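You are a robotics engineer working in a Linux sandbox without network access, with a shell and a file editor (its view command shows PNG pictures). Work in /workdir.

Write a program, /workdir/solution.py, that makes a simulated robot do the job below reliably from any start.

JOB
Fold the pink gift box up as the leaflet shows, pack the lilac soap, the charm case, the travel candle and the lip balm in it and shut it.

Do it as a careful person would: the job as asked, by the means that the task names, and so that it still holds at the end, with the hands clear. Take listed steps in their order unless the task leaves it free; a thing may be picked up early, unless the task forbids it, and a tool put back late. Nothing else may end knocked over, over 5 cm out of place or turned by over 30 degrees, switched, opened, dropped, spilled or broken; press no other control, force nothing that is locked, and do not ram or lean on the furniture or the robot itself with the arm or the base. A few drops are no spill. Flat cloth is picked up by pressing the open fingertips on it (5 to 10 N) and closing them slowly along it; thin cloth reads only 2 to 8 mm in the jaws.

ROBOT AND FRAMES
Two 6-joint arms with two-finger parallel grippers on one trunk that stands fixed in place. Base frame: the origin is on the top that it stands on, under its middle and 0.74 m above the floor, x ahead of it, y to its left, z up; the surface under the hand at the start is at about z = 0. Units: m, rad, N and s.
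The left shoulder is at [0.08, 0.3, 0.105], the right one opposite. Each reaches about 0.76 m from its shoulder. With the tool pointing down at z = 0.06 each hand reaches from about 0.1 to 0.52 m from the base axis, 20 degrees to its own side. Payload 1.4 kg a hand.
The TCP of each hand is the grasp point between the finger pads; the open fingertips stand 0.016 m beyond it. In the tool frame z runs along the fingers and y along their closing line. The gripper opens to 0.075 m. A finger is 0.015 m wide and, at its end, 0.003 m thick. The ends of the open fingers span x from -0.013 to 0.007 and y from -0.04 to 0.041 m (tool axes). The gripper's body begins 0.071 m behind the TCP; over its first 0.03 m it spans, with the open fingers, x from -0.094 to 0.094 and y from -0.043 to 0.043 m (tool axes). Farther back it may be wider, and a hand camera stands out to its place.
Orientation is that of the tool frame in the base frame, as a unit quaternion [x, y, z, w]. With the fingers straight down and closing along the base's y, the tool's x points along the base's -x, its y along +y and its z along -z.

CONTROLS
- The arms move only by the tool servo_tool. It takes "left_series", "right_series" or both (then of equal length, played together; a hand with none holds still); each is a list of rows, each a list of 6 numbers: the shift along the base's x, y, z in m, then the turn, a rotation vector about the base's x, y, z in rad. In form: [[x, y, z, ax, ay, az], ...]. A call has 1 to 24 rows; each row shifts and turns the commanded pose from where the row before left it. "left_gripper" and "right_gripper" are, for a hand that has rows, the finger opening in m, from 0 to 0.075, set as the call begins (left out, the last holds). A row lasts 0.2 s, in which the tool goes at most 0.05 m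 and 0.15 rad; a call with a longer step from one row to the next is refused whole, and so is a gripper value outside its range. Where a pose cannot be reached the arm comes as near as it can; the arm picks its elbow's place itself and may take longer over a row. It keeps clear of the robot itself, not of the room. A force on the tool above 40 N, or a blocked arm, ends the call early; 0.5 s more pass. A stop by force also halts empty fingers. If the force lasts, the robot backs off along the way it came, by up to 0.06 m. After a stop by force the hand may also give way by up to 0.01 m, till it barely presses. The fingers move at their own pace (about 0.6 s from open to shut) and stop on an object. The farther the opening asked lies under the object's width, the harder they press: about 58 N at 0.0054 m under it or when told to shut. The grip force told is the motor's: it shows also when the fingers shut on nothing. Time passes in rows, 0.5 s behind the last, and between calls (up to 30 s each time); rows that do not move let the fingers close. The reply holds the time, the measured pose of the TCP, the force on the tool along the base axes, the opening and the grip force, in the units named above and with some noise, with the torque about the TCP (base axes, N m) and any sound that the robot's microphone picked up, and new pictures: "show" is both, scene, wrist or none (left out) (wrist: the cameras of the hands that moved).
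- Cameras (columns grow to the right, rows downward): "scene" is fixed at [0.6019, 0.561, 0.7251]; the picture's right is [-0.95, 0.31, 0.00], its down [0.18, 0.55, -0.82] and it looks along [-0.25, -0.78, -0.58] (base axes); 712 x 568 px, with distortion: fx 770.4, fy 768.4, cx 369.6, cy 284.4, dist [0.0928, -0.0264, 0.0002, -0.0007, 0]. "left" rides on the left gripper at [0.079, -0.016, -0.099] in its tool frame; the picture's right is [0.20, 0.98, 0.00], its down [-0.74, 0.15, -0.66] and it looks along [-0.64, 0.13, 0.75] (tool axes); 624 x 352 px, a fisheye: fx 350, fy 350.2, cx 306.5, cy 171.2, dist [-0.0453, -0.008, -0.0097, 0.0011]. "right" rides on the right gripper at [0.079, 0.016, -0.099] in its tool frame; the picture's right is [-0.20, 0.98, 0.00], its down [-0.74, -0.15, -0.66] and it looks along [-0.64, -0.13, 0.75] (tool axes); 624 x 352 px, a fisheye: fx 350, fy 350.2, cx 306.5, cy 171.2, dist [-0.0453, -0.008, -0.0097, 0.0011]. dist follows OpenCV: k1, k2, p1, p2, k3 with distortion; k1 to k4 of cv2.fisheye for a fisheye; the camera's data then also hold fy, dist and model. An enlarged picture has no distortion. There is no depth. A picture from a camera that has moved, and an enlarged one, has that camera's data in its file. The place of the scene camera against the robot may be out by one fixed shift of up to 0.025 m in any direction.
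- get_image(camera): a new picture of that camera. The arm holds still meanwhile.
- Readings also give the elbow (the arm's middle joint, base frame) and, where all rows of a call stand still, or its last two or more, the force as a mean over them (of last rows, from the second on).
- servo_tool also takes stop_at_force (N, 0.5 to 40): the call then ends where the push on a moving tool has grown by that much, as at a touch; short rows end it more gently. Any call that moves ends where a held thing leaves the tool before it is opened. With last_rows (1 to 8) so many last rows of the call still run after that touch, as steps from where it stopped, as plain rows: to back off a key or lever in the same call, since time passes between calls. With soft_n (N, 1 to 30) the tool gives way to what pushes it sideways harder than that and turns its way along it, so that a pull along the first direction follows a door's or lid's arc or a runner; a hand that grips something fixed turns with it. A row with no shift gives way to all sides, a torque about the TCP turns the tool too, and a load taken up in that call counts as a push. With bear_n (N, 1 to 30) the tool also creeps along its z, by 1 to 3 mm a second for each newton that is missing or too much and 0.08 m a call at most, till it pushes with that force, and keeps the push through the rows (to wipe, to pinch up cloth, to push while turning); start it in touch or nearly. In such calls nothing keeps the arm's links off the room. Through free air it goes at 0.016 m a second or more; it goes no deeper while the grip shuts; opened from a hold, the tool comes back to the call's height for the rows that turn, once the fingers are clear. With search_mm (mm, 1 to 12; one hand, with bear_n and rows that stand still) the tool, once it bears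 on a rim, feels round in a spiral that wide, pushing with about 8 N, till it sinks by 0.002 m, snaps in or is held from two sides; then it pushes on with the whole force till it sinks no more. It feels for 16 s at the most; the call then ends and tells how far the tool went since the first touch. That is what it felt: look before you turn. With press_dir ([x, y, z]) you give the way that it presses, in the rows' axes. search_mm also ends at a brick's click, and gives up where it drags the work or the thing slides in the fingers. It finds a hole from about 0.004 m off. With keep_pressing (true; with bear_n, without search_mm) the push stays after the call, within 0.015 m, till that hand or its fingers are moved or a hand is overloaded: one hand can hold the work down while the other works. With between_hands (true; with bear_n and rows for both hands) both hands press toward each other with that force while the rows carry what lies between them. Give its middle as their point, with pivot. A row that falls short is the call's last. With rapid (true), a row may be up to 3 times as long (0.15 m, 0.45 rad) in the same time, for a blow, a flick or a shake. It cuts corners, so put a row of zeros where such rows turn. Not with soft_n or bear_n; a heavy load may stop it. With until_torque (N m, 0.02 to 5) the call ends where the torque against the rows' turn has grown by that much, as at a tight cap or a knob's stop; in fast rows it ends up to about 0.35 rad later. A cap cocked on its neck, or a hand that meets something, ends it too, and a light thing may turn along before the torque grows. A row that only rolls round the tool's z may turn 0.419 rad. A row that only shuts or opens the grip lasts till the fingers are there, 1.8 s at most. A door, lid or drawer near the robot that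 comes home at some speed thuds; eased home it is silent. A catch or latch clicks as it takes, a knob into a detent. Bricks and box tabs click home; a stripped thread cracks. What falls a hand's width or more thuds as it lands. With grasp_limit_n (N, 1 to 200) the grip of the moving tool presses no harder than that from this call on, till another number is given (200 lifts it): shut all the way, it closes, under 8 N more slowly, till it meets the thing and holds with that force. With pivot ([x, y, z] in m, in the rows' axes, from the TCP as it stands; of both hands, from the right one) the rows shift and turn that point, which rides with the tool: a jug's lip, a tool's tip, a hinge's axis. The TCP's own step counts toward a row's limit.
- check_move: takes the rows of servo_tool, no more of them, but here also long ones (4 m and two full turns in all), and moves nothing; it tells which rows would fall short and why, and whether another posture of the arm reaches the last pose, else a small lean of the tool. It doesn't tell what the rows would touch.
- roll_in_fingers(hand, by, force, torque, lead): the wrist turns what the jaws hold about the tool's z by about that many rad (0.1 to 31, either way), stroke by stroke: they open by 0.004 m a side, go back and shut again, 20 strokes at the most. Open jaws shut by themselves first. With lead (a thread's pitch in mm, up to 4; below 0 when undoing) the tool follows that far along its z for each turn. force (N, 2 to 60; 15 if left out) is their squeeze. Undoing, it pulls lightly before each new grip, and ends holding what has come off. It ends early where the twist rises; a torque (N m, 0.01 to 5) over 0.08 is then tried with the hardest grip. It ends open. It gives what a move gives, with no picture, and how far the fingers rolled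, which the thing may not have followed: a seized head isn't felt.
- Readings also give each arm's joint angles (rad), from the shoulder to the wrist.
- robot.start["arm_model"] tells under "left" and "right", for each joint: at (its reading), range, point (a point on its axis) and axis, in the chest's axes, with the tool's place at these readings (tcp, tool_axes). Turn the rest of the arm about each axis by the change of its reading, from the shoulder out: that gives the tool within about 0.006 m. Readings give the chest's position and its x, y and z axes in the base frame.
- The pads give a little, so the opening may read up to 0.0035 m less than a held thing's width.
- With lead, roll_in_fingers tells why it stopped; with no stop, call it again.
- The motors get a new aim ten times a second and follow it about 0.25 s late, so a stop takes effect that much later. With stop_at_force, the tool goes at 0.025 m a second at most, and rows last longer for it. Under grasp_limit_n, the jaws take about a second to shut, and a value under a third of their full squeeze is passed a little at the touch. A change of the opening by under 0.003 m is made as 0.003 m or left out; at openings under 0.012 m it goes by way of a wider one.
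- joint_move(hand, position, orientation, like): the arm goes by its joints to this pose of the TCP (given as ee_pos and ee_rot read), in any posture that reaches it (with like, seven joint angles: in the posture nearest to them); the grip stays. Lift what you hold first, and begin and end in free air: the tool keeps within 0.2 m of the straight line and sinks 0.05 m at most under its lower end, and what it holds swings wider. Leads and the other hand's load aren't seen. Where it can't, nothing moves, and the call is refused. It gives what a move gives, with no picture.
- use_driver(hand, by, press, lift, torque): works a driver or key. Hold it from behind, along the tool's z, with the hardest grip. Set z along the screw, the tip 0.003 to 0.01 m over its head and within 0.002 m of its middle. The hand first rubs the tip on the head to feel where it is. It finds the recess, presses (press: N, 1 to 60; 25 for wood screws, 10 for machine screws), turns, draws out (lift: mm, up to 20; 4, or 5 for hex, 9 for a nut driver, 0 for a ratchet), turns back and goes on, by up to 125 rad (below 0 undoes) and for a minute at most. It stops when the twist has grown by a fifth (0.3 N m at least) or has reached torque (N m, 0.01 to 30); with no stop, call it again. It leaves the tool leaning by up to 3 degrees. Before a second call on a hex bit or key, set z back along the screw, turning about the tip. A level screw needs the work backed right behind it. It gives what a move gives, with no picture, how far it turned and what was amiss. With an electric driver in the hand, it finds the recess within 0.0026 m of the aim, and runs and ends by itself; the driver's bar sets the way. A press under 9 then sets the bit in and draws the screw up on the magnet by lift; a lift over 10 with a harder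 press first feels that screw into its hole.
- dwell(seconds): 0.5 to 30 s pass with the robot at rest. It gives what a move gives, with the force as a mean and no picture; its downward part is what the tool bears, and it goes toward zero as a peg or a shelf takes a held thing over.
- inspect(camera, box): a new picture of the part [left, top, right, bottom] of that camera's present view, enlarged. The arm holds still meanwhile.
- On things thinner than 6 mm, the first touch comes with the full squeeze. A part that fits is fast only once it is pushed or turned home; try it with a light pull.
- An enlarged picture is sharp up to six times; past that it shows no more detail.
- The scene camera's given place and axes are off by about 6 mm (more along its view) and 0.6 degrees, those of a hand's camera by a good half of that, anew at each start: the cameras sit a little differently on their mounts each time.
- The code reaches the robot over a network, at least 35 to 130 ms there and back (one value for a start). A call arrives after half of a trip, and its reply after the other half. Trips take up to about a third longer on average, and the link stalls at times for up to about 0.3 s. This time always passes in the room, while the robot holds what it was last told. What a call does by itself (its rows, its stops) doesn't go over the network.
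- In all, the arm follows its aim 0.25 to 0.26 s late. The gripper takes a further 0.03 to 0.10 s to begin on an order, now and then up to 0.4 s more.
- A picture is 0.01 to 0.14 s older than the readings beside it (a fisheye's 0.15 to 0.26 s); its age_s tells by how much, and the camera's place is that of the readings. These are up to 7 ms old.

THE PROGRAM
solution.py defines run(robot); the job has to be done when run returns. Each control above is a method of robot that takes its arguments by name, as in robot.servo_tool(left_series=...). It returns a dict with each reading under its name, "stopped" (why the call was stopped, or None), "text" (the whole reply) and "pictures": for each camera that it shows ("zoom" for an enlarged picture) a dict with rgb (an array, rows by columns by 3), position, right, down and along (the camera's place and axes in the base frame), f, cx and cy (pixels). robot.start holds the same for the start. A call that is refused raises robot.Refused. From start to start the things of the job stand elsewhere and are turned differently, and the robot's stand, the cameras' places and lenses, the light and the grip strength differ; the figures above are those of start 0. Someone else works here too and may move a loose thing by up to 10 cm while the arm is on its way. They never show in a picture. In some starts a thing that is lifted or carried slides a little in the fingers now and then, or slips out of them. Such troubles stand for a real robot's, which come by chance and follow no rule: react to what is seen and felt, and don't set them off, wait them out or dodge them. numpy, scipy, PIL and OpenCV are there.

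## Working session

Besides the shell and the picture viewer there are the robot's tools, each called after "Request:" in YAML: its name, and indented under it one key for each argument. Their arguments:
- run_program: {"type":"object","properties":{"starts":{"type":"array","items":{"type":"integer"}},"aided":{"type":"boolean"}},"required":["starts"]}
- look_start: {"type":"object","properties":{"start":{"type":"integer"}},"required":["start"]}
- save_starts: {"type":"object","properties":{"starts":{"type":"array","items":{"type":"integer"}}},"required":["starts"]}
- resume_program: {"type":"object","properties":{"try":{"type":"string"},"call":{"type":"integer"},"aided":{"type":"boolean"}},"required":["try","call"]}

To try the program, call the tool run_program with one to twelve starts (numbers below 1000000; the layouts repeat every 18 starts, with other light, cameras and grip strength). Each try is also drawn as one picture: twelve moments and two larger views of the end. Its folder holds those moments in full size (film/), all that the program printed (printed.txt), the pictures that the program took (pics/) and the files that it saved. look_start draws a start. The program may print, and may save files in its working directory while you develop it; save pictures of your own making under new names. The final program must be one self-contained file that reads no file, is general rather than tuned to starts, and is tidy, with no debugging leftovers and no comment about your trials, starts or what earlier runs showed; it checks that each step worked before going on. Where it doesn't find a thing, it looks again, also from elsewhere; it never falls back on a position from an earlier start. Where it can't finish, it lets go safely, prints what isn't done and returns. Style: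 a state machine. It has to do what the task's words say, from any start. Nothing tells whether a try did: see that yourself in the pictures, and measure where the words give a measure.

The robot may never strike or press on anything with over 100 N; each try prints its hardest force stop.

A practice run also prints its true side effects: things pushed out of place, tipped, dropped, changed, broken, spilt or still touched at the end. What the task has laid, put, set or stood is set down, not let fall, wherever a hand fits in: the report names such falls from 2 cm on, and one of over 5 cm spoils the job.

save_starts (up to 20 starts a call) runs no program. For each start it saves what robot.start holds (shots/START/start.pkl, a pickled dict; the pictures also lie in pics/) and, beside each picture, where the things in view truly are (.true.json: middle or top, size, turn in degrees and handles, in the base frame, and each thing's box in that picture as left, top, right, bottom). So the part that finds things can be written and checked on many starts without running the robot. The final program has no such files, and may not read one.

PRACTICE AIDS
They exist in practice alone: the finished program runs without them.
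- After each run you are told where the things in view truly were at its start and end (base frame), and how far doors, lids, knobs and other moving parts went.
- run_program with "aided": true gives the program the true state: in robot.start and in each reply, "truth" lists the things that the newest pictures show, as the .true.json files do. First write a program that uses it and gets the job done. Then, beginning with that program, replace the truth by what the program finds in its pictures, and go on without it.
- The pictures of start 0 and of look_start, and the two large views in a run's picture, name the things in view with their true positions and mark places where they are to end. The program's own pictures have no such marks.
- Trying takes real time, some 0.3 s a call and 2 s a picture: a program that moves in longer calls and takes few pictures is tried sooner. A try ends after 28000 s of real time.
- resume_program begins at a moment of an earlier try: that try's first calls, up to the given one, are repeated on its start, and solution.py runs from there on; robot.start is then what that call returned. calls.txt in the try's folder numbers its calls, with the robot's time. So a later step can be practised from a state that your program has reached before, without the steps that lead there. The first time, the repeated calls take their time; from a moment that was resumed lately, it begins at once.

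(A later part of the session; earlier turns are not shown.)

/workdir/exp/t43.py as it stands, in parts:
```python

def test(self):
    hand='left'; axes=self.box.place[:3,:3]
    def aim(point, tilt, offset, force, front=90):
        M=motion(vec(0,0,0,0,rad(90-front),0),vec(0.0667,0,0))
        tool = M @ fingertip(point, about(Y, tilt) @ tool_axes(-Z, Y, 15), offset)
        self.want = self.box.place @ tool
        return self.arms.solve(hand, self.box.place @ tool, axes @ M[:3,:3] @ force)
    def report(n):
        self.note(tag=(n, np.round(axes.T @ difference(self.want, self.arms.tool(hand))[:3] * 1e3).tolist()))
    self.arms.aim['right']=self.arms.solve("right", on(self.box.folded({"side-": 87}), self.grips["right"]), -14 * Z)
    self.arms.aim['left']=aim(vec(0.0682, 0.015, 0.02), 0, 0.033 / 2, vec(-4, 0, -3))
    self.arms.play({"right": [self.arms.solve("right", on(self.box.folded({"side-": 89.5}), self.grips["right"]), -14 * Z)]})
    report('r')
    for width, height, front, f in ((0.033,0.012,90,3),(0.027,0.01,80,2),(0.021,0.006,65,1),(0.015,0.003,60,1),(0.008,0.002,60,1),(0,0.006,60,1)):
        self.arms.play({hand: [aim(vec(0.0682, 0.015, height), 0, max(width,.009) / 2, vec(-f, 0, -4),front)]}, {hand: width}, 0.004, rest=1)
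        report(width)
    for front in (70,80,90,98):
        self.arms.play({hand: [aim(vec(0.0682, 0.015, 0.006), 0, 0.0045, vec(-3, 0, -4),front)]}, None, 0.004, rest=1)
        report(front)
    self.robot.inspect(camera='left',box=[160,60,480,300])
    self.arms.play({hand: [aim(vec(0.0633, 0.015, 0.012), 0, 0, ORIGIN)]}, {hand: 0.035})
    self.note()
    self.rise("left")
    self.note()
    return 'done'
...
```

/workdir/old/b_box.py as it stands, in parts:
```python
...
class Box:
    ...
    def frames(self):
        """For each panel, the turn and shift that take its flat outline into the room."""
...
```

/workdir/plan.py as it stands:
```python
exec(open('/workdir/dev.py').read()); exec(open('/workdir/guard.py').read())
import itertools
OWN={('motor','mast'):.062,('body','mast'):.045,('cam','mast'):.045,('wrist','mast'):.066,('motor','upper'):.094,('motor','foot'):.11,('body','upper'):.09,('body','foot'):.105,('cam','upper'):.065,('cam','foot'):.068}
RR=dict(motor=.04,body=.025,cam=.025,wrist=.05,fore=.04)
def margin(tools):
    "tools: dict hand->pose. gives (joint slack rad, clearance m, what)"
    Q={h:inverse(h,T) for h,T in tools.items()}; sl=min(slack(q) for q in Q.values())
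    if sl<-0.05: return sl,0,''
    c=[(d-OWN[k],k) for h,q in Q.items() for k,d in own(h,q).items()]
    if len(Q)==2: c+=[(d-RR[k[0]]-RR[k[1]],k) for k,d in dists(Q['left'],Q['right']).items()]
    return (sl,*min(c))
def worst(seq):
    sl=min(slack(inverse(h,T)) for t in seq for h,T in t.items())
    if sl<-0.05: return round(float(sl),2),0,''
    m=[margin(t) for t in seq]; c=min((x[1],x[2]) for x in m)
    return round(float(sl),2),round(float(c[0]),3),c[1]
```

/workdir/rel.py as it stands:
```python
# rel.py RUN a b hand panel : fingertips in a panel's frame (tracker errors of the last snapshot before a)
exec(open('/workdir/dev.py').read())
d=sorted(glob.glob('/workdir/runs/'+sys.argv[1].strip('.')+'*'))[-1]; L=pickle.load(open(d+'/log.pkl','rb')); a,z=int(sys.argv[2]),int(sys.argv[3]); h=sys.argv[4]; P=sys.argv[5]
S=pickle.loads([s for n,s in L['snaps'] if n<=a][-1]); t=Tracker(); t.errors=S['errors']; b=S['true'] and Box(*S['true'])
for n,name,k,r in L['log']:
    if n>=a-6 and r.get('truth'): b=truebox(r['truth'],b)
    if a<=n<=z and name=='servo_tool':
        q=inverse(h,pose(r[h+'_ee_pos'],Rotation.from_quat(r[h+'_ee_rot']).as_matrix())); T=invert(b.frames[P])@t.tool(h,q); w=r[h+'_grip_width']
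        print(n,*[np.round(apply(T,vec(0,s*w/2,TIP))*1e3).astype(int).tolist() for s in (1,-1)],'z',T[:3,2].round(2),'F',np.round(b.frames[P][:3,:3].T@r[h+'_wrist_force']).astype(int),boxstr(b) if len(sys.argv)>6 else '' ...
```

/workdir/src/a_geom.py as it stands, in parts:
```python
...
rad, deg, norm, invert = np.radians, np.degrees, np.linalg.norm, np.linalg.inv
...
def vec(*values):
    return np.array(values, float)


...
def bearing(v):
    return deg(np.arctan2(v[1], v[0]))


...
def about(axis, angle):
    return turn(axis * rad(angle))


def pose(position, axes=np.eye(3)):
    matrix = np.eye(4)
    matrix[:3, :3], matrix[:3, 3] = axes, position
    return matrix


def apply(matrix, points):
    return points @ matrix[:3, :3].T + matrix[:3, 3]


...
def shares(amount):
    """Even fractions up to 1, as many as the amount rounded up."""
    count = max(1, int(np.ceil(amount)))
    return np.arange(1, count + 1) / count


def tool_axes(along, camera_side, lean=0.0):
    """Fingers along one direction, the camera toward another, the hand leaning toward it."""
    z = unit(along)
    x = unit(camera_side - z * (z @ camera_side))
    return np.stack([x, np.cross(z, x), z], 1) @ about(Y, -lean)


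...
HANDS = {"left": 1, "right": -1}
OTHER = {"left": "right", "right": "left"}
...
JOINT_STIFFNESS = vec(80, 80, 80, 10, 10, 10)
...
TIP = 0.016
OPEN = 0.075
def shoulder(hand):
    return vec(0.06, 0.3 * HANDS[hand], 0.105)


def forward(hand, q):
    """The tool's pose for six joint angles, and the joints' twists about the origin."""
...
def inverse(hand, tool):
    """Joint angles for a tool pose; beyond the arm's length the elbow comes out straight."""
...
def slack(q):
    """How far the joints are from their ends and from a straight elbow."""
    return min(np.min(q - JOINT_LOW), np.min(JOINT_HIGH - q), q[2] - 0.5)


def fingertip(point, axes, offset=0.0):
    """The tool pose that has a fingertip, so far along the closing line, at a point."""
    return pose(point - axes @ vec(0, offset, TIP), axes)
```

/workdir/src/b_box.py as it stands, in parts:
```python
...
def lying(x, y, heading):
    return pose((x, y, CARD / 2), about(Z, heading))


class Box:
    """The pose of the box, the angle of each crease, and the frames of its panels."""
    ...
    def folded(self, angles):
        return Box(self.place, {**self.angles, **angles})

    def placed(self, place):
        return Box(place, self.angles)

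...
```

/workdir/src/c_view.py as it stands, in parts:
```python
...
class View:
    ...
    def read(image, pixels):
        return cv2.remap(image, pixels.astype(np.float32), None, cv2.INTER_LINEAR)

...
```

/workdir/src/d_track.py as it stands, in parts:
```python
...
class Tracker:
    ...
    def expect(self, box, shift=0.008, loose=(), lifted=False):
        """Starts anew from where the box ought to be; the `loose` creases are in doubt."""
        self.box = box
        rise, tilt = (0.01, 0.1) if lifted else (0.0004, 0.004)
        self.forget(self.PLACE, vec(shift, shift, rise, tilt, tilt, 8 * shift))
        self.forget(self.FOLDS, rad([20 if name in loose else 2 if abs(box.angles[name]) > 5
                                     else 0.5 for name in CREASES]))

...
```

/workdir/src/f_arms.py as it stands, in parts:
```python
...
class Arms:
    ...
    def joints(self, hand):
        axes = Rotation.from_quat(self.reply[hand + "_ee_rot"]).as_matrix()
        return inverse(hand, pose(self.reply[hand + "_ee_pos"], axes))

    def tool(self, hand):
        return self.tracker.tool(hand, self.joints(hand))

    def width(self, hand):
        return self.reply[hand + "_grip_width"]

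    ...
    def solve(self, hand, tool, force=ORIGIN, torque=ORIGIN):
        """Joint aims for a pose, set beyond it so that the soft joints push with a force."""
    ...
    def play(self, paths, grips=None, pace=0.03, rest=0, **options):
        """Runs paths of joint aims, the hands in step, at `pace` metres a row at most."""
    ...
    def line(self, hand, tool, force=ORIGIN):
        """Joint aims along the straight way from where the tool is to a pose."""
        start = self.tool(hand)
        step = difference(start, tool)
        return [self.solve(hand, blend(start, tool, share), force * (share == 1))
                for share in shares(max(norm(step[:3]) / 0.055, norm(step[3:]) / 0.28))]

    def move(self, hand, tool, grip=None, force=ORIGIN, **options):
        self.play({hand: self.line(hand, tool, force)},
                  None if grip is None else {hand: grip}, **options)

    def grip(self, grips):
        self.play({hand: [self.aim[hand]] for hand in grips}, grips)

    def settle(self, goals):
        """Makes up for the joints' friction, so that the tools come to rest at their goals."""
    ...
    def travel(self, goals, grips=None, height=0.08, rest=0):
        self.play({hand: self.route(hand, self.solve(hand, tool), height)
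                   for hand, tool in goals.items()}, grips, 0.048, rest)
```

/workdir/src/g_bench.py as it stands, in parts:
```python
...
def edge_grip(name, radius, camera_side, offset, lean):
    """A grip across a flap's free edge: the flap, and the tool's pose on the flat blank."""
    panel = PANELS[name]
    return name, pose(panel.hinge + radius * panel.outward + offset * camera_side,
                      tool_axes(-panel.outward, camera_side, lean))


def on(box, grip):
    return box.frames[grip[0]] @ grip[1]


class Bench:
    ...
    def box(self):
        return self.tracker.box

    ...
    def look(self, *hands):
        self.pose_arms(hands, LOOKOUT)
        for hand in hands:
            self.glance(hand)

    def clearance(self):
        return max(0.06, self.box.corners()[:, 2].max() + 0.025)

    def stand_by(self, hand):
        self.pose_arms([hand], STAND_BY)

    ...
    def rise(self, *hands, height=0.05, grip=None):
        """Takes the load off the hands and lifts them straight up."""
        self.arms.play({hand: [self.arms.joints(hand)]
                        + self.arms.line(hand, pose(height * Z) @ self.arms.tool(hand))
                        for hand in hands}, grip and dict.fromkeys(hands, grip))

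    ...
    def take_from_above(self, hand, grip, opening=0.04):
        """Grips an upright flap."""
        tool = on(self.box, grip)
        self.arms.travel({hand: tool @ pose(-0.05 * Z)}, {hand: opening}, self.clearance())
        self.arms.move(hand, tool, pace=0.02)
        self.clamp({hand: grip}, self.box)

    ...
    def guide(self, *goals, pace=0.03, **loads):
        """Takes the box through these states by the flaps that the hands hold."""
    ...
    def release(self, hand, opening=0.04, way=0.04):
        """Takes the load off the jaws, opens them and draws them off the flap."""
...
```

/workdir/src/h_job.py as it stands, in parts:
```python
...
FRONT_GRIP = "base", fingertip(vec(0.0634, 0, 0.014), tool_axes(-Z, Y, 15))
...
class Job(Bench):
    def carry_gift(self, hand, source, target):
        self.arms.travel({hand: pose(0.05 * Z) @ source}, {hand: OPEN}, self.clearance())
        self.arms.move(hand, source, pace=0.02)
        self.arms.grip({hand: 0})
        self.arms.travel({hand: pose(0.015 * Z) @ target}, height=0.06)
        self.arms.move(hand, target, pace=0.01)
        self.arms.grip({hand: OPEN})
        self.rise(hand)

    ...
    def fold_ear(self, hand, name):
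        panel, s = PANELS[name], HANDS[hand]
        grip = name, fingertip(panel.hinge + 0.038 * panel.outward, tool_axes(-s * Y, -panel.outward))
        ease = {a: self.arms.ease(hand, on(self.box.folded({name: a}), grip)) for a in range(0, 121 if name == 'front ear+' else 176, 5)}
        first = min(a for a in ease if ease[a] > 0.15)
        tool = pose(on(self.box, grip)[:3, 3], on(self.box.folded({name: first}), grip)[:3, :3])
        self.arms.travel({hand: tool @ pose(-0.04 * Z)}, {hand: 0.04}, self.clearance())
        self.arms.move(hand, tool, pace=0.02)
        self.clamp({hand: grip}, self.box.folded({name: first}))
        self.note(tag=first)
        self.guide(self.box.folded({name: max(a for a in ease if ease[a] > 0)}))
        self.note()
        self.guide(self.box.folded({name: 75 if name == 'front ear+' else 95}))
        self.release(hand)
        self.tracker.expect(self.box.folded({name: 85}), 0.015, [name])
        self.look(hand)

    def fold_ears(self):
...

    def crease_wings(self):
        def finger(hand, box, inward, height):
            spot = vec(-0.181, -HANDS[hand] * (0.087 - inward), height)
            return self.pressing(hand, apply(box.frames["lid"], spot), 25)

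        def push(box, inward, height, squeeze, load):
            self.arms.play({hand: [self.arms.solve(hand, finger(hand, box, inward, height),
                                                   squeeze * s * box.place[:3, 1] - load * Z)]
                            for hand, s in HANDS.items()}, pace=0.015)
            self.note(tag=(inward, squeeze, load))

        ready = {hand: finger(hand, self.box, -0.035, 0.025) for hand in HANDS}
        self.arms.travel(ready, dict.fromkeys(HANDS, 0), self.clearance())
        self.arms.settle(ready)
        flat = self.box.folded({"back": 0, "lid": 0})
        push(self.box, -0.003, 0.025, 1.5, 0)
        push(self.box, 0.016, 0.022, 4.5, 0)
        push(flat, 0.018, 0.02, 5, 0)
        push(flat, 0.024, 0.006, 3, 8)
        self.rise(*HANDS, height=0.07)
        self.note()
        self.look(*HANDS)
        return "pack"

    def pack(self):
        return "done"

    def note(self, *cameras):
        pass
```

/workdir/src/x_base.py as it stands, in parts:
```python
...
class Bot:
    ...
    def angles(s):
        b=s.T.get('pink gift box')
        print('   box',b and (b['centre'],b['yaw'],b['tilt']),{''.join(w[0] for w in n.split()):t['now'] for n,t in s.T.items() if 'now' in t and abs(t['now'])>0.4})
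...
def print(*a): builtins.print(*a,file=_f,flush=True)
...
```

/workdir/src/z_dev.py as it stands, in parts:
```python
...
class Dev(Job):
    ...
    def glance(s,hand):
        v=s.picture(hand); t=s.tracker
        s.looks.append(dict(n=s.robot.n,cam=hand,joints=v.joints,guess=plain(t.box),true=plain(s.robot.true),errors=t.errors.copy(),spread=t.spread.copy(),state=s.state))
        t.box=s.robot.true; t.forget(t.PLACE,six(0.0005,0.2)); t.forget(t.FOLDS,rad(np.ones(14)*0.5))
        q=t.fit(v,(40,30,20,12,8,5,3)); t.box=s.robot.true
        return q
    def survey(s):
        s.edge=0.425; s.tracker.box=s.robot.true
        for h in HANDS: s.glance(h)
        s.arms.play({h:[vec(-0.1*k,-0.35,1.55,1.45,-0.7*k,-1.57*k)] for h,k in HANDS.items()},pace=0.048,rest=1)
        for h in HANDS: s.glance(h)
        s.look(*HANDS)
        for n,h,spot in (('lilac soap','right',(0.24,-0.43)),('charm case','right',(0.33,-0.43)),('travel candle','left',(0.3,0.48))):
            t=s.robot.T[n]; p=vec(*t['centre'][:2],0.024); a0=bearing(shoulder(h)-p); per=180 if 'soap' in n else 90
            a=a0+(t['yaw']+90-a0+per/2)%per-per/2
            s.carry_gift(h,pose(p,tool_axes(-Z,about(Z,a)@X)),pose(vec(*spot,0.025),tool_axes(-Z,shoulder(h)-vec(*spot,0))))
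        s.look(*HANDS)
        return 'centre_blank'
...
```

```bash
cd /workdir && cat > tmp/t.py <<'E'
exec(open('/workdir/dev.py').read())
def comp(tilt):
    T=fingertip(vec(0.33,-0.08,0.015),tool_axes(about(X,tilt)@-Z,about(Z,15)@-X,10)); q=inverse('right',T); J=forward('right',q)[1]; p=apply(T,TIP*Z)
    Jv=J[:3]+np.cross(J[3:].T,p).T; C=Jv@np.diag(1/JOINT_STIFFNESS)@Jv.T; return C[1:,1:]*1e3
print(comp(25),comp(12))
def sim(way,C,err,mu,My=90):
    cs=[vec(x,z)+C@vec(f,-l)+err for x,z,f,l in way]; a=67.;mx=131.;rest=67.;r=None;K=invert(C); top=0
    for c0,c1 in zip(cs,cs[1:]):
        for s in shares(60):
            c=c0+s*(c1-c0)
            if r is None:
                if deg(np.arctan2(c[1],-c[0]))<rest: continue
                r=norm(c)
            for _ in range(60):
                e=vec(-np.cos(rad(a)),np.sin(rad(a))); n=vec(e[1],-e[0]); F=K@(c-r*e); N=F@n; Tn=F@e
                M=My*min(1,(a-rest)/(mx-rest))*1.1
                a=min(172,a+np.clip((N*r-M)*0.08,-2,2))
                r+=0.6*np.sign(Tn)*max(0,abs(Tn)-mu*max(N,0))
                if r>34 or r<3: return int(top),int(r)
                top=max(top,a)
    return int(top),int(r)
for tilt in (12,25):
  C=comp(tilt)
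  for way in ([(-30,19,0,0),(0,19,2,0),(13,14,6,0),(22,3,5,5)],[(-30,20,0,0),(0,20,2,0),(13,15,5,1.5),(22,3,4,6)],[(-30,22,0,0),(0,22,2,0),(15,16,4.5,2),(24,3,4,7)]):
    print(tilt,way)
    for mu in (0.4,0.8): print('  ',mu,[sim(way,C,vec(dx,dz),mu) for dx,dz in ((0,0),(5,4),(-5,4),(5,-4),(-5,-4),(0,-7),(0,7))])
E
python3 tmp/t.py
```

```text
[[4.4484 2.2895]
 [2.2895 3.0272]] [[5.5994 1.8028]
 [1.8028 2.4384]]
12 [(-30, 19, 0, 0), (0, 19, 2, 0), (13, 14, 6, 0), (22, 3, 5, 5)]
   0.4 [(138, 34), (132, 34), (131, 34), (145, 34), (144, 34), (153, 34), (125, 34)]
   0.8 [(172, 29), (137, 34), (166, 25), (151, 34), (172, 17), (172, 28), (132, 34)]
12 [(-30, 20, 0, 0), (0, 20, 2, 0), (13, 15, 5, 1.5), (22, 3, 4, 6)]
   0.4 [(172, 31), (137, 34), (168, 26), (150, 34), (172, 24), (172, 32), (133, 34)]
   0.8 [(172, 22), (172, 26), (168, 27), (172, 28), (172, 18), (172, 15), (167, 29)]
12 [(-30, 22, 0, 0), (0, 22, 2, 0), (15, 16, 4.5, 2), (24, 3, 4, 7)]
   0.4 [(172, 30), (139, 34), (172, 27), (151, 34), (172, 24), (172, 31), (171, 30)]
   0.8 [(172, 24), (172, 28), (172, 29), (172, 27), (172, 20), (172, 17), (171, 31)]
25 [(-30, 19, 0, 0), (0, 19, 2, 0), (13, 14, 6, 0), (22, 3, 5, 5)]
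   0.4 [(134, 34), (129, 34), (127, 34), (142, 34), (172, 33), (146, 34), (122, 34)]
   0.8 [(172, 29), (135, 34), (162, 26), (147, 34), (172, 18), (172, 27), (129, 34)]
25 [(-30, 20, 0, 0), (0, 20, 2, 0), (13, 15, 5, 1.5), (22, 3, 4, 6)]
   0.4 [(172, 26), (136, 34), (164, 26), (148, 34), (172, 21), (172, 27), (163, 32)]
   0.8 [(172, 23), (172, 26), (164, 27), (172, 25), (172, 19), (172, 15), (164, 30)]
25 [(-30, 22, 0, 0), (0, 22, 2, 0), (15, 16, 4.5, 2), (24, 3, 4, 7)]
   0.4 [(172, 26), (139, 34), (169, 28), (172, 33), (172, 21), (172, 27), (168, 31)]
   0.8 [(172, 25), (172, 28), (169, 29), (172, 24), (172, 21), (172, 18), (168, 32)]
```

```bash
cd /workdir && python3 - <<'E'
s=open('tmp/t.py').read(); s=s[:s.index('def sim')]
s+='''
def sim(way,C,E):
    cs=[vec(x,z)+C@vec(f,-l) for x,z,f,l in way]; n0=len(E); a=np.full(n0,67.); r=np.full(n0,np.nan); K=invert(C); top=a.copy(); dead=np.zeros(n0,bool); mu=E[:,2]; My=E[:,3]
    for c0,c1 in zip(cs,cs[1:]):
        for s in shares(25):
            c=c0+s*(c1-c0)+E[:,:2]
            hit=np.isnan(r)&(deg(np.arctan2(c[:,1],-c[:,0]))>=67); r[hit]=norm(c[hit],axis=1)
            for _ in range(25):
                e=np.stack([-np.cos(rad(a)),np.sin(rad(a))],1); n=np.stack([e[:,1],-e[:,0]],1); F=(c-r[:,None]*e)@K; N=(F*n).sum(1); Tn=(F*e).sum(1)
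                ok=~np.isnan(r)&~dead; M=My*np.minimum(1,(a-67)/64)*1.1
                a=np.where(ok,np.minimum(172,a+np.clip((N*r-M)*0.08,-2,2)),a)
                r=np.where(ok,r+0.8*np.sign(Tn)*np.maximum(0,abs(Tn)-mu*np.maximum(N,0)),r)
                dead|=(r>34)|(r<3); top=np.maximum(top,a)
    return top
rng=np.random.default_rng(0); E=np.c_[rng.normal(0,4,200),rng.normal(0,3.5,200),rng.uniform(.35,.7,200),rng.uniform(75,100,200)]
C=comp(20); best=vec(20,15,14,24,2,4.5,2,4,7); f=lambda p:[(-30,p[0],0,0),(0,p[0],2,0),(p[1],p[2],p[5],p[6]),(p[3],p[4],p[7],p[8])]
sc=lambda p:np.clip(sim(f(p),C,E),150,168).mean(); b=sc(best); print(b)
for i in range(250):
    p=best+rng.normal(0,1,9)*vec(1,2,1,2,2,0,0,0,0); v=sc(p)
    if v>b: b,best=v,p
print(b,best.round(1),(sim(f(best),C,E)>163).mean())
print('056',sim([(-27,14,0,0),(-6,23.5,1,0),(4.4,24,2,.75),(14,20,2.1,3.1),(20,14,1.5,6.2),(24,6,.3,10)],C,np.array([(0,-3,m,90) for m in (.3,.4,.5,.6,.8,1)])))
print('057',sim([(-35,25,0,0),(-3,25,1.5,0),(16,22,4.5,0)],comp(25),np.array([(0,1,m,90) for m in (.3,.4,.5,.6,.8,1)])))
'''
open('tmp/t.py','w').write(s)
E
python3 tmp/t.py
```

```text
[[4.4484 2.2895]
 [2.2895 3.0272]] [[5.5994 1.8028]
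 [1.8028 2.4384]]
166.96269392306226
167.91 [19.   9.6 16.4 25.2 -2.1  4.5  2.   4.   7. ] 0.995
056 [105.0816 172.     172.     172.     172.     172.    ]
057 [122.7693 124.9704 127.4192 128.1516 126.9157 126.7303]
```

```bash
cd /workdir
python3 - <<'E'
s=open('src/h_job.py').read()
old=s[s.index('    def crease_wings'):s.index('    def pack')]
new='''    def crease_wings(self):
        opening = 0.036

        def finger(hand, box, inward, height):
            spot = vec(-0.181, -HANDS[hand] * (0.087 - inward), height)
            axes = box.place[:3, :3] @ about(X, 22 * HANDS[hand]) @ tool_axes(-Z, X, 10)
            return fingertip(apply(box.frames["lid"], spot), axes, HANDS[hand] * opening / 2)

        def push(box, inward, height, squeeze, load):
            self.arms.play({hand: [self.arms.solve(hand, finger(hand, box, inward, height),
                                                   squeeze * s * box.place[:3, 1] - load * Z)]
                            for hand, s in HANDS.items()}, pace=0.015)
            self.note(tag=(inward, squeeze, load))

        self.arms.travel({hand: finger(hand, self.box, -0.032, 0.06) for hand in HANDS}, dict.fromkeys(HANDS, opening), self.clearance())
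        flat = self.box.folded({"back": 0, "lid": 0})
        push(self.box, -0.028, 0.021, 0, 0)
        push(self.box, -0.003, 0.021, 1.8, 0)
        push(flat, 0, 0.021, 2, 0)
        push(flat, 0.01, 0.017, 4.5, 2)
        push(flat, 0.025, 0, 4, 7)
        self.rise(*HANDS, height=0.07)
        self.note()
        self.look(*HANDS)
        return "pack"

'''
s=s.replace(old,new)
open('src/h_job.py','w').write(s)
E
python3 -c "
exec(open('/workdir/dev.py').read())
for s in (1,-1): print((about(Z,180)@about(X,22*s)@tool_axes(-Z,X,10)).T)"
./mkdev from=056:crease_wings; python3 dry.py
```

```text
[[-0.9848 -0.065  -0.161 ]
 [ 0.      0.9272 -0.3746]
 [ 0.1736 -0.3689 -0.9131]]
[[-0.9848  0.065  -0.161 ]
 [ 0.      0.9272  0.3746]
 [ 0.1736  0.3689 -0.9131]]
resume 056_start15 call 210
== crease_wings call 211 t 0 (162,1,2) h179 ba=12 tu=44 be+83 w+69 be-83 w-67
== pack call 219 t 14 (162,1,2) h179 ba=12 tu=44 be+83 w+69 be-83 w-67
== END done call 219 t 14 (162,1,2) h179 ba=12 tu=44 be+83 w+69 be-83 w-67
```

Request:
resume_program:
  try: "056_start15"
  call: 210
  aided: true

```text
start 15: the program ran to its end; ended at 387 s after 13 calls; force stops 0; side effects: none; picture: runs/058_start15/film.png
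truly, at the start (base frame, m): pink gift box middle [0.198, 0.074, 0.002], turned 91.0 degrees; lilac soap middle [0.235, -0.197, 0.013], turned -100.0 degrees; pink gift box inside top [0.197, 0.074, 0.003], turned 91.0 degrees; charm case middle [0.198, -0.108, 0.015], turned -169.0 degrees; travel candle middle [0.369, 0.265, 0.014], turned 104.0 degrees; lip balm middle [0.21, 0.448, 0.012], turned -155.0 degrees; pink gift box right front ear middle [0.286, 0.189, 0.002], turned to -0.0 degrees (shut 90.0, open 0.0); pink gift box inner wall middle [0.336, 0.078, 0.002], turned to 0.0 degrees (shut 90.0, open 0.0); pink gift box right side middle [0.196, 0.187, 0.002], turned to 0.0 degrees (shut 90.0, open 0.0); pink gift box wall top middle [0.311, 0.077, 0.002], turned to -0.0 degrees (shut 90.0, open 0.0); pink gift box front wall middle [0.287, 0.076, 0.002], turned to -0.0 degrees (shut 90.0, open 0.0); pink gift box left front ear middle [0.291, -0.036, 0.002], turned to -0.0 degrees (shut 90.0, open 0.0); pink gift box right back ear middle [0.108, 0.185, 0.002], turned to 0.0 degrees (shut 90.0, open 0.0); pink gift box left side middle [0.201, -0.039, 0.002], turned to 0.0 degrees (shut 90.0, open 0.0); pink gift box back wall middle [0.11, 0.072, 0.002], turned to -0.0 degrees (shut 90.0, open 0.0); pink gift box left back ear middle [0.113, -0.041, 0.002], turned to 0.0 degrees (shut 90.0, open 0.0)
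truly, at the end (base frame, m): pink gift box middle [0.167, 0.002, 0.002], turned -87.0 degrees; lilac soap middle [0.245, -0.428, 0.013], turned -126.0 degrees; pink gift box inside top [0.169, 0.002, 0.003], turned -87.0 degrees; charm case middle [0.273, -0.255, 0.021], turned 154.0 degrees; travel candle middle [0.306, 0.473, 0.014], turned 128.0 degrees; lip balm middle [0.21, 0.448, 0.012], turned -155.0 degrees; pink gift box right lid wing middle [0.34, -0.076, 0.039], turned to 89.9 degrees (shut 90.0, open 0.0); pink gift box left lid wing middle [0.331, 0.098, 0.039], turned to 89.7 degrees (shut 90.0, open 0.0); pink gift box lid flap middle [0.406, 0.014, 0.05], turned to 44.3 degrees (shut 90.0, open 0.0); pink gift box right back ear middle [0.237, -0.063, 0.024], turned to 83.1 degrees (shut 90.0, open 0.0); pink gift box lid middle [0.336, 0.011, 0.023], turned to -0.6 degrees (shut 90.0, open 0.0); pink gift box left back ear middle [0.23, 0.073, 0.024], turned to 83.3 degrees (shut 90.0, open 0.0); pink gift box back wall middle [0.255, 0.006, 0.006], turned to 12.2 degrees (shut 90.0, open 0.0); pink gift box right side middle [0.172, -0.09, 0.023], turned to 88.4 degrees (shut 90.0, open 0.0); pink gift box left side middle [0.162, 0.093, 0.023], turned to 88.4 degrees (shut 90.0, open 0.0); pink gift box wall top middle [0.104, -0.002, 0.045], turned to 77.4 degrees (shut 90.0, open 0.0)
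truly, parts that move: pink gift box right front ear turns from 90 (shut) to 0 (open) degrees: -0 at the start, -0 to -0 on the way, -0 at the end; pink gift box inner wall turns from 90 (shut) to 0 (open) degrees: 0 at the start, 0 to 101.4 on the way, 101.4 at the end; pink gift box right side turns from 90 (shut) to 0 (open) degrees: 0 at the start, 0 to 88.4 on the way, 88.4 at the end; pink gift box wall top turns from 90 (shut) to 0 (open) degrees: -0 at the start, -0 to 77.4 on the way, 77.4 at the end; pink gift box front wall turns from 90 (shut) to 0 (open) degrees: -0 at the start, -0 to -0 on the way, -0 at the end; pink gift box left front ear turns from 90 (shut) to 0 (open) degrees: -0 at the start, -0 to -0 on the way, -0 at the end; pink gift box right back ear turns from 90 (shut) to 0 (open) degrees: 0 at the start, 0 to 83.1 on the way, 83.1 at the end; pink gift box left side turns from 90 (shut) to 0 (open) degrees: 0 at the start, 0 to 88.4 on the way, 88.4 at the end
```

```bash
cd /workdir && ./out; python3 rel.py . 212 218 right lid; python3 rel.py . 212 218 left lid
```

```text
== crease_wings call 211 t 372 (162,1,2) h179 ba=12 tu=44 be+83 w+69 be-83 w-67
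   213 (-0.028, 0, 0) (162,1,2) h179 ba=12 tu=44 be+83 w+69 be-83 w-67 | w 36.0 36.0 F [0, 1, 0] [1, 0, 1]
   214 (-0.003, 1.8, 0) (162,-1,3) h179 nose+1 roll-0 ba=12 tu=44 be+83 w+83 be-83 w-80 | w 36.0 36.0 F [0, 1, 0] [-1, -2, 0]
   215 (0, 2, 0) (169,0,14) h179 nose+11 roll+0 ba=12 tu=44 be+83 w+96 be-83 w-90 | w 36.3 36.0 F [0, 3, 1] [0, -2, 2]
   216 (0.01, 4.5, 2) (169,-1,15) h179 nose+12 roll+0 ba=12 tu=44 be+83 w+125 be-83 w-122 | w 36.3 36.0 F [-1, 4, 2] [-1, -4, 3]
   217 (0.025, 4, 7) (169,-1,15) h179 nose+12 roll+0 ba=12 tu=44 be+83 w+172 be-83 w-172 | w 36.0 36.0 F [-1, 5, 12] [-1, -4, 11]
   218  (168,2,2) h-177 ba=12 tu=44 be+83 w+91 be-83 w-91 | w 36.0 36.0 F [1, 0, -2] [0, 0, -1]
== pack call 221 t 386 (168,2,2) h-177 ba=12 tu=44 be+83 w+90 be-83 w-90
== END done call 221 t 386 (168,2,2) h-177 ba=12 tu=44 be+83 w+90 be-83 w-90
212 [-183, 88, 76] [-181, 121, 62] z [ 0.   -0.38 -0.92] F [0 0 1] 
213 [-184, 83, 38] [-181, 117, 24] z [ 0.   -0.38 -0.92] F [-2  0  1] 
214 [-178, 56, 36] [-176, 90, 22] z [-0.   -0.38 -0.92] F [1 2 0] 
215 [-176, 51, 36] [-176, 84, 23] z [-0.15 -0.38 -0.91] F [0 2 2] 
216 [-175, 39, 33] [-176, 72, 19] z [-0.16 -0.39 -0.91] F [1 4 3] 
217 [-175, 29, 18] [-175, 62, 4] z [-0.16 -0.38 -0.91] F [ 1  4 11] 
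218 [-184, 48, 53] [-179, 82, 40] z [ 0.03 -0.36 -0.93] F [ 0 -1 -1] 
212 [-182, -118, 65] [-185, -85, 79] z [-0.01  0.39 -0.92] F [0 0 0] 
213 [-183, -114, 27] [-186, -81, 41] z [-0.01  0.39 -0.92] F [ 0 -1  0] 
214 [-176, -92, 26] [-178, -59, 40] z [-0.01  0.39 -0.92] F [ 0 -1  0] 
215 [-175, -88, 26] [-175, -54, 40] z [-0.17  0.38 -0.91] F [ 0 -3  1] 
216 [-175, -75, 21] [-175, -42, 36] z [-0.17  0.39 -0.9 ] F [ 1 -4  2] 
217 [-175, -65, 7] [-175, -32, 21] z [-0.18  0.38 -0.91] F [ 1 -5 12] 
218 [-190, -52, 47] [-191, -19, 61] z [ 0.05  0.38 -0.92] F [ 0  0 -2] 
```

```bash
cd /workdir
cat > tmp/t.py <<'E'
exec(open('/workdir/plan.py').read())
res=[]
def tip(b,u,z,s,p,lean,v=0): return b.place@fingertip(vec(u,v,z),tool_axes(vec(s*np.cos(rad(p)),0,-np.sin(rad(p))),Y,lean))
for x,y,h,lr,ll in itertools.product((0.22,0.26,0.29),(0.0,0.04,0.08,0.12),(80,90,100,110),(10,25),(10,25)):
    b=Box(lying(x,y,h)); F=on(b,FRONT_GRIP)
    R=lambda u,z,p:tip(b,u,z,1,p,lr); L=lambda u,z,p:tip(b,u,z,-1,p,ll)
    seq=[{'right':R(*a),'left':F} for a in ((-0.27,0.012,25),(-0.2,0.02,25),(-0.16,0.095,15),(-0.07,0.135,20),(-0.03,0.125,35))]
    seq+=[{'right':R(0.01,0.09,45),'left':L(0.08,0.13,55)},{'right':R(-0.1,0.033,25),'left':L(0.06,0.09,45)},{'right':R(-0.068,0.033,25),'left':L(0.05,0.05,35)}]
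    res.append((worst(seq),x,y,h,lr,ll,[round(float(slack(inverse(k,T))),2) for t in seq for k,T in t.items() if T is not F]))
res.sort(key=lambda r:-min(r[0][0],r[0][1]*12)-0.01*sum(r[-1])); print(*res[:12],sep='\n')
E
python3 tmp/t.py
```

```text
((0.42, 0.051, ('cam', 'upper')), 0.29, 0.12, 100, 25, 10, [0.42, 0.43, 0.42, 0.63, 0.89, 1.03, 0.51, 0.48, 0.68, 0.53, 0.47])
((0.41, 0.054, ('cam', 'upper')), 0.29, 0.12, 90, 10, 10, [0.41, 0.41, 0.41, 0.67, 0.97, 0.98, 0.43, 0.51, 0.68, 0.57, 0.58])
((0.39, 0.049, ('cam', 'upper')), 0.29, 0.08, 90, 10, 10, [0.4, 0.45, 0.39, 0.61, 0.89, 1.03, 0.54, 0.45, 0.79, 0.49, 0.59])
((0.37, 0.031, ('cam', 'upper')), 0.26, 0.12, 100, 10, 10, [0.39, 0.45, 0.37, 0.67, 0.94, 1.09, 0.46, 0.61, 0.6, 0.65, 0.38])
((0.37, 0.069, ('body', 'wrist')), 0.29, 0.08, 100, 25, 10, [0.37, 0.45, 0.41, 0.56, 0.8, 0.94, 0.62, 0.41, 0.64, 0.44, 0.41])
((0.36, 0.05, ('cam', 'upper')), 0.29, 0.12, 90, 10, 25, [0.41, 0.41, 0.41, 0.67, 0.97, 0.98, 0.69, 0.51, 0.57, 0.57, 0.36])
((0.35, 0.051, ('cam', 'upper')), 0.29, 0.12, 100, 10, 10, [0.39, 0.44, 0.35, 0.63, 0.9, 1.09, 0.51, 0.62, 0.68, 0.69, 0.47])
((0.33, 0.069, ('body', 'wrist')), 0.29, 0.04, 100, 25, 10, [0.36, 0.4, 0.33, 0.52, 0.72, 0.83, 0.71, 0.38, 0.63, 0.38, 0.39])
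((0.31, 0.049, ('cam', 'upper')), 0.29, 0.08, 90, 10, 25, [0.4, 0.45, 0.39, 0.61, 0.89, 1.03, 0.79, 0.45, 0.54, 0.49, 0.31])
((0.3, 0.057, ('cam', 'upper')), 0.29, 0.12, 110, 25, 10, [0.37, 0.47, 0.41, 0.71, 0.99, 1.14, 0.56, 0.69, 0.55, 0.7, 0.3])
((0.31, 0.031, ('cam', 'upper')), 0.26, 0.12, 100, 25, 10, [0.42, 0.31, 0.31, 0.54, 0.81, 0.98, 0.46, 0.37, 0.6, 0.43, 0.38])
((0.3, 0.061, ('cam', 'upper')), 0.26, 0.08, 100, 25, 10, [0.36, 0.33, 0.3, 0.47, 0.71, 0.86, 0.58, 0.3, 0.56, 0.34, 0.31])
```

```bash
cd /workdir && python3 - <<'E'
s=open('src/h_job.py').read()
old=s[s.index('    def pack'):s.index('    def note')]
new='''    def turn_back(self):
        self.stand_by("right")
        self.take_from_above("left", edge_grip("wing-", 0.028, X, -0.015, 20))
        self.guide(self.box.placed(lying(0.28, 0.09, 95)).folded({"wing-": 85}))
        self.note()
        self.release("left")
        self.look(*HANDS)
        return "pack"

    def pack(self):
        for name, (u, v) in (("lilac soap", (0, 48)), ("charm case", (-5, -57)), ("travel candle", (-33, -8)), ("lip balm", (26, -5))):
            spot, heading = self.locate(name)
            hand = "left" if spot[1] > 0 else "right"
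            self.stand_by(OTHER[hand])
            period = 180 if "soap" in name else 90
            toward = bearing(shoulder(hand) - spot)
            side = toward + (heading - toward + period / 2) % period - period / 2
            self.carry_gift(hand, pose(spot, tool_axes(-Z, about(Z, side) @ X)),
                            self.box.place @ pose(vec(u / 1000, v / 1000, 0.026), tool_axes(-Z, HANDS[hand] * X)))
            self.look(*HANDS)
        return "raise_lid"

    def poke(self, point, sense, pitch):
        along = vec(sense * np.cos(rad(pitch)), 0, -np.sin(rad(pitch)))
        return fingertip(point, self.box.place[:3, :3] @ tool_axes(along, Y, 12))

    def raise_lid(self):
        self.stand_by("right")
        self.take_from_above("left", FRONT_GRIP)
        self.arms.travel({"right": self.poke(apply(self.box.place, vec(-0.28, 0, 0.012)), 1, 25)}, {"right": 0}, self.clearance())
        self.arms.move("right", self.poke(apply(self.box.place, vec(-0.2, 0, 0.012)), 1, 25), pace=0.02)
        self.note()

        def push(back, lid, pitch, radius):
            frame = self.box.folded({"back": back, "lid": lid}).frames["lid"]
            return self.arms.solve("right", self.poke(apply(frame, vec(-0.109 - radius, 0, -0.003)), 1, pitch), 0.14 / radius * frame[:3, 2])

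        self.arms.play({"right": [push(a, 5, 18, 0.085) for a in (20, 35, 50, 65, 80, 90)]}, pace=0.025)
        self.note()
        self.arms.play({"right": [push(90, 20, 25, 0.085)]})
        self.note()
        self.arms.play({"left": [self.arms.joints("left")]})
        self.arms.grip({"left": 0.018})
        self.grips.pop("left")
        self.arms.move("left", self.poke(apply(self.box.place, vec(0.064, 0, 0.055)), -1, 82))
        self.arms.move("left", self.poke(apply(self.box.place, vec(0.12, 0, 0.12)), -1, 60), 0)
        self.note()
        self.arms.play({"right": [push(90, 35, 35, 0.08), push(90, 50, 42, 0.075), push(90, 60, 45, 0.07)]}, pace=0.02)
        self.note('zoom')
        self.tracker.expect(self.box.folded({"back": 90, "lid": 60}), loose=["lid"])
        self.glance("left")
        return "tuck_in"

    def tuck_in(self):
        def push(lid, tuck, pitch, force, gap=0.0):
            frame = self.box.folded({"back": 88, "lid": lid, "tuck": tuck}).frames["tuck"]
            return self.arms.solve("left", self.poke(apply(frame, vec(-0.2543, 0, -0.003 - gap)), -1, pitch), force * frame[:3, 2])

        def backstop(u, force):
            return self.arms.solve("right", self.poke(apply(self.box.place, vec(u, 0, 0.032)), 1, 25), force * self.box.place[:3, 0])

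        lid = self.box.angles["back"] + self.box.angles["lid"] - 88
        self.arms.play({"left": [push(lid, 45, 55, 0, 0.025), push(lid + 4, 60, 55, 1.7)]}, pace=0.02)
        self.note()
        self.arms.play({"right": self.arms.line("right", self.poke(apply(self.box.place, vec(-0.1, 0, 0.09)), 1, 30)) + [backstop(-0.1, 0), backstop(-0.07, 1)]}, pace=0.025)
        self.note()
        for lid, tuck, pitch, force in ((66, 80, 45, 4), (68, 106, 40, 6), (74, 106, 35, 6), (82, 102, 35, 5.5)):
            self.arms.play({"left": [push(lid, tuck, pitch, force)], "right": [backstop(-0.07, force)]}, pace=0.012)
            self.note(tag=(lid, tuck))
        self.note("zoom")
        self.arms.play({"left": [self.arms.solve("left", self.poke(apply(self.box.place, vec(0.075, 0, 0.055)), -1, 35))], "right": [backstop(-0.07, 1)]}, pace=0.012)
        self.note()
        self.arms.play({"left": [self.arms.solve("left", self.poke(apply(self.box.place, vec(u, 0, z)), -1, pitch), -load * Z)
                                 for u, z, pitch, load in ((0.075, 0.085, 55, 0), (0.042, 0.085, 70, 0), (0.042, 0.06, 70, 2), (0.042, 0.044, 70, 6))]}, pace=0.02)
        self.note()
        self.rise("left")
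        self.note()
        self.arms.move("right", self.arms.tool("right") @ pose(-0.04 * Z))
        self.note()
        self.look(*HANDS)
        self.note()
        return "done"

'''
s=s.replace(old,new).replace('''        self.look(*HANDS)
        return "pack"

    def turn_back''','''        self.look(*HANDS)
        return "turn_back"

    def turn_back''')
s=s.replace('''        self.arms.travel({hand: pose(0.015 * Z) @ target}, height=0.06)
        self.arms.move(hand, target, pace=0.01)
        self.arms.grip({hand: OPEN})''','''        self.arms.travel({hand: pose(0.05 * Z) @ target}, height=self.clearance() + 0.01)
        self.arms.settle({hand: pose(0.05 * Z) @ target})
        self.arms.move(hand, target, pace=0.015)
        self.arms.grip({hand: self.arms.width(hand) + 0.009})''')
open('src/h_job.py','w').write(s)
s=open('src/z_dev.py').read()
s=s.replace("    def survey(s):","    def locate(s,n):\n        t=s.robot.T[n]; return vec(*t['centre'][:2],0.024),t['yaw']+90\n    def survey(s):")
open('src/z_dev.py','w').write(s)
E
./mkdev from=058:pack first=turn_back; python3 dry.py | cut -c1-200
```

```text
resume 058_start15 call 221
== turn_back call 222 t 0 (168,2,2) h-177 ba=12 tu=44 be+83 w+90 be-83 w-90
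== pack call 232 t 23 (168,2,2) h-177 ba=12 tu=44 be+83 w+90 be-83 w-90
   warn ['carry_gift', 'travel'] {('tight', 'right'): array([ 1.19,  0.89,  0.58,  1.54,  0.03, -0.53])}
   warn ['look', 'pose_arms'] {('tight', 'right'): array([ 1.15,  0.81,  0.74,  1.52,  0.07, -0.43]), ('cam', 'motor'): 0.014, ('body', 'cam'): 0.018, ('cam', 'wrist'): 0.012}
axes(-Z, HANDS[hand] * X)))
                    ^^^^^^^^^^^^^^^^^^^^^^^^^^^^^^^^^^^^^^^^^^^^^^^^^^^^^^^^^^^^^^^^^^^^^^^^^^^^^^^^^^^^^^
  File "/workdir/solution.py", line 748, in carry_gift
    self.arms.travel({hand: pose(0.05 * Z) @ target}, height=self.clearance() + 0.01)
    ~~~~~~~~~~~~~~~~^^^^^^^^^^^^^^^^^^^^^^^^^^^^^^^^^^^^^^^^^^^^^^^^^^^^^^^^^^^^^^^^^
  File "/workdir/solution.py", line 591, in travel
    self.play({hand: self.route(hand, self.solve(hand, tool), height)
                                      ~~~~~~~~~~^^^^^^^^^^^^
  File "/workdir/solution.py", line 517, in solve
    raise Trouble(f"the {hand} hand cannot reach its goal")
Trouble: the right hand cannot reach its goal

== END pack call 246 t 57 (168,2,2) h-177 ba=12 tu=44 be+83 w+90 be-83 w-90
```

```bash
cd /workdir && python3 - <<'E'
s=open('src/h_job.py').read()
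s=s.replace('lying(0.28, 0.09, 95)).folded({"wing-": 85})','lying(0.235, 0.02, 97)).folded({"wing-": 85})')
s=s.replace('''        self.take_from_above("left", FRONT_GRIP)
        self.arms.travel({"right": self.poke''','''        self.take_from_above("left", FRONT_GRIP, 0.03)
        self.guide(self.box.placed(lying(0.28, 0.09, 95)))
        self.look("right")
        self.arms.travel({"right": self.poke''')
s=s.replace('''            self.look(*HANDS)
        return "raise_lid"''','''            self.look(hand)
        return "raise_lid"''')
open('src/h_job.py','w').write(s)
open('exp/t59.py','w').write('''
def test(self):
    spot,a=self.locate('charm case'); a0=bearing(shoulder('right')-spot); a=a0+(a-a0+45)%90-45; to=vec(.33,-.43,.026)
    self.carry_gift('right',pose(spot,tool_axes(-Z,about(Z,a)@X)),pose(to,tool_axes(-Z,shoulder('right')-to))); self.look('right')
    return 'turn_back'
Dev.test=test
''')
E
./mkdev from=058:pack first=test extra=exp/t59.py; python3 dry.py | cut -c1-200
```

```text
resume 058_start15 call 221
== test call 222 t 0 (168,2,2) h-177 ba=12 tu=44 be+83 w+90 be-83 w-90
== turn_back call 230 t 15 (168,2,2) h-177 ba=12 tu=44 be+83 w+90 be-83 w-90
   warn ['look', 'pose_arms'] {('body', 'body'): 0.003}
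== pack call 239 t 36 (168,2,2) h-177 ba=12 tu=44 be+83 w+90 be-83 w-90
== raise_lid call 277 t 121 (168,2,2) h-177 ba=12 tu=44 be+83 w+90 be-83 w-90
== tuck_in call 292 t 148 (168,2,2) h-177 ba=12 tu=44 be+83 w+90 be-83 w-90
== END done call 303 t 167 (168,2,2) h-177 ba=12 tu=44 be+83 w+90 be-83 w-90
```

```bash
cd /workdir && python3 - <<'E'
s=open('src/h_job.py').read()
s=s.replace('''        self.release("left")
        self.look(*HANDS)
        return "pack"''','''        self.release("left")
        self.look("left")
        self.look("right")
        return "pack"''')
open('src/h_job.py','w').write(s)
E
./mkdev from=058:pack first=test extra=exp/t59.py
```

```text
resume 058_start15 call 221
```

Request:
resume_program:
  try: "058_start15"
  call: 221
  aided: true

```text
start 15: the program ran to its end; ended at 555 s after 87 calls; force stops 0; side effects: pamper box lid is still touched; picture: runs/059_start15/film.png
truly, at the start (base frame, m): pink gift box middle [0.198, 0.074, 0.002], turned 91.0 degrees; lilac soap middle [0.235, -0.197, 0.013], turned -100.0 degrees; pink gift box inside top [0.197, 0.074, 0.003], turned 91.0 degrees; charm case middle [0.198, -0.108, 0.015], turned -169.0 degrees; travel candle middle [0.369, 0.265, 0.014], turned 104.0 degrees; lip balm middle [0.21, 0.448, 0.012], turned -155.0 degrees; pink gift box right front ear middle [0.286, 0.189, 0.002], turned to -0.0 degrees (shut 90.0, open 0.0); pink gift box inner wall middle [0.336, 0.078, 0.002], turned to 0.0 degrees (shut 90.0, open 0.0); pink gift box right side middle [0.196, 0.187, 0.002], turned to 0.0 degrees (shut 90.0, open 0.0); pink gift box wall top middle [0.311, 0.077, 0.002], turned to -0.0 degrees (shut 90.0, open 0.0); pink gift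 box front wall middle [0.287, 0.076, 0.002], turned to -0.0 degrees (shut 90.0, open 0.0); pink gift box left front ear middle [0.291, -0.036, 0.002], turned to -0.0 degrees (shut 90.0, open 0.0); pink gift box right back ear middle [0.108, 0.185, 0.002], turned to 0.0 degrees (shut 90.0, open 0.0); pink gift box left side middle [0.201, -0.039, 0.002], turned to 0.0 degrees (shut 90.0, open 0.0); pink gift box back wall middle [0.11, 0.072, 0.002], turned to -0.0 degrees (shut 90.0, open 0.0); pink gift box left back ear middle [0.113, -0.041, 0.002], turned to 0.0 degrees (shut 90.0, open 0.0)
truly, at the end (base frame, m): pink gift box middle [0.279, 0.127, 0.002], turned -172.0 degrees; lilac soap middle [0.235, 0.108, 0.016], turned 10.0 degrees; pink gift box inside top [0.28, 0.125, 0.003], turned -172.0 degrees; charm case middle [0.337, 0.133, 0.024], turned -77.0 degrees; travel candle middle [0.294, 0.093, 0.017], turned 14.0 degrees; lip balm middle [0.284, 0.144, 0.015], turned 95.0 degrees; pink gift box lid middle [0.291, 0.039, 0.104], turned to 5.7 degrees (shut 90.0, open 0.0); pink gift box lid flap middle [0.291, 0.038, 0.178], turned to 44.1 degrees (shut 90.0, open 0.0); pink gift box inner wall middle [0.269, 0.202, 0.053], turned to 59.8 degrees (shut 90.0, open 0.0); pink gift box wall top middle [0.267, 0.22, 0.039], turned to 37.7 degrees (shut 90.0, open 0.0); pink gift box right lid wing middle [0.203, 0.043, 0.109], turned to 89.7 degrees (shut 90.0, open 0.0); pink gift box front wall middle [0.269, 0.206, 0.018], turned to 51.3 degrees (shut 90.0, open 0.0); pink gift box left lid wing middle [0.377, 0.066, 0.109], turned to 85.2 degrees (shut 90.0, open 0.0); pink gift box right front ear middle [0.197, 0.188, 0.03], turned to 73.2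 degrees (shut 90.0, open 0.0); pink gift box left front ear middle [0.343, 0.207, 0.03], turned to 73.4 degrees (shut 90.0, open 0.0); pink gift box back wall middle [0.289, 0.055, 0.022], turned to 74.5 degrees (shut 90.0, open 0.0)
truly, parts that move: pink gift box right front ear turns from 90 (shut) to 0 (open) degrees: -0 at the start, -0 to 73.2 on the way, 73.2 at the end; pink gift box inner wall turns from 90 (shut) to 0 (open) degrees: 0 at the start, 0 to 102.9 on the way, 59.8 at the end; pink gift box right side turns from 90 (shut) to 0 (open) degrees: 0 at the start, 0 to 88.5 on the way, 88.4 at the end; pink gift box wall top turns from 90 (shut) to 0 (open) degrees: -0 at the start, -0 to 78.5 on the way, 37.7 at the end; pink gift box front wall turns from 90 (shut) to 0 (open) degrees: -0 at the start, -0 to 89.6 on the way, 51.3 at the end; pink gift box left front ear turns from 90 (shut) to 0 (open) degrees: -0 at the start, -0 to 89.5 on the way, 73.4 at the end; pink gift box right back ear turns from 90 (shut) to 0 (open) degrees: 0 at the start, 0 to 83.8 on the way, 83.8 at the end; pink gift box left side turns from 90 (shut) to 0 (open) degrees: 0 at the start, 0 to 88.5 on the way, 88.4 at the end
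```

```bash
cd /workdir && ./out
```

```text
== test call 222 t 387 (168,2,2) h-177 ba=12 tu=44 be+83 w+90 be-83 w-90
== turn_back call 232 t 406 (168,2,2) h-177 ba=12 tu=44 be+83 w+90 be-83 w-90
   237  (239,27,3) h98 nose+1 roll-0 ba=12 tu=44 be+83 w+90 be-83 w-85 | w 2.1 75.0 F [-3, 4, -1] [-2, 0, -1]
== pack call 244 t 431 (239,27,2) h98 ba=12 tu=44 be+83 w+90 be-83 w-85
== raise_lid call 291 t 528 (239,27,2) h98 ba=12 tu=44 be+83 w+90 be-83 w-85
   300  (285,67,7) h95 nose-4 roll+0 ba=12 tu=44 be+83 w+90 be-83 w-85 | w 8.7 0.0 F [0, -2, 10] [1, -1, 0]
   301  (285,68,7) h95 nose-5 roll+0 ba=84 li=9 tu=44 be+83 w+90 be-83 w-85 | w 8.7 0.0 F [1, -1, 11] [-1, -3, 0]
   302  (285,68,7) h95 nose-5 roll+0 ba=91 li=15 tu=44 be+83 w+90 be-83 w-85 | w 8.7 0.0 F [0, -2, 10] [-1, -2, 1]
~~~~^^
  File "solution.py", line 1012, in raise_lid
    self.arms.move("left", self.poke(apply(self.box.place, vec(0.12, 0, 0.12)), -1, 60), 0)
    ~~~~~~~~~~~~~~^^^^^^^^^^^^^^^^^^^^^^^^^^^^^^^^^^^^^^^^^^^^^^^^^^^^^^^^^^^^^^^^^^^^^^^^^
  File "solution.py", line 563, in move
    self.play({hand: self.line(hand, tool, force)},
    ~~~~~~~~~^^^^^^^^^^^^^^^^^^^^^^^^^^^^^^^^^^^^^^
              None if grip is None else {hand: grip}, **options)
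              ^^^^^^^^^^^^^^^^^^^^^^^^^^^^^^^^^^^^^^^^^^^^^^^^^^
  File "solution.py", line 542, in play
    raise Trouble(reason)
<run_path>.Trouble: stopped in row 4 (left hand): the held thing left the tool; the commanded pose is now the measured one

== END raise_lid call 306 t 555 (279,127,2) h97 fr=51 to=38 in=60 ba=74 li=6 tu=44 be+84 w+90 be-84 w-85
```

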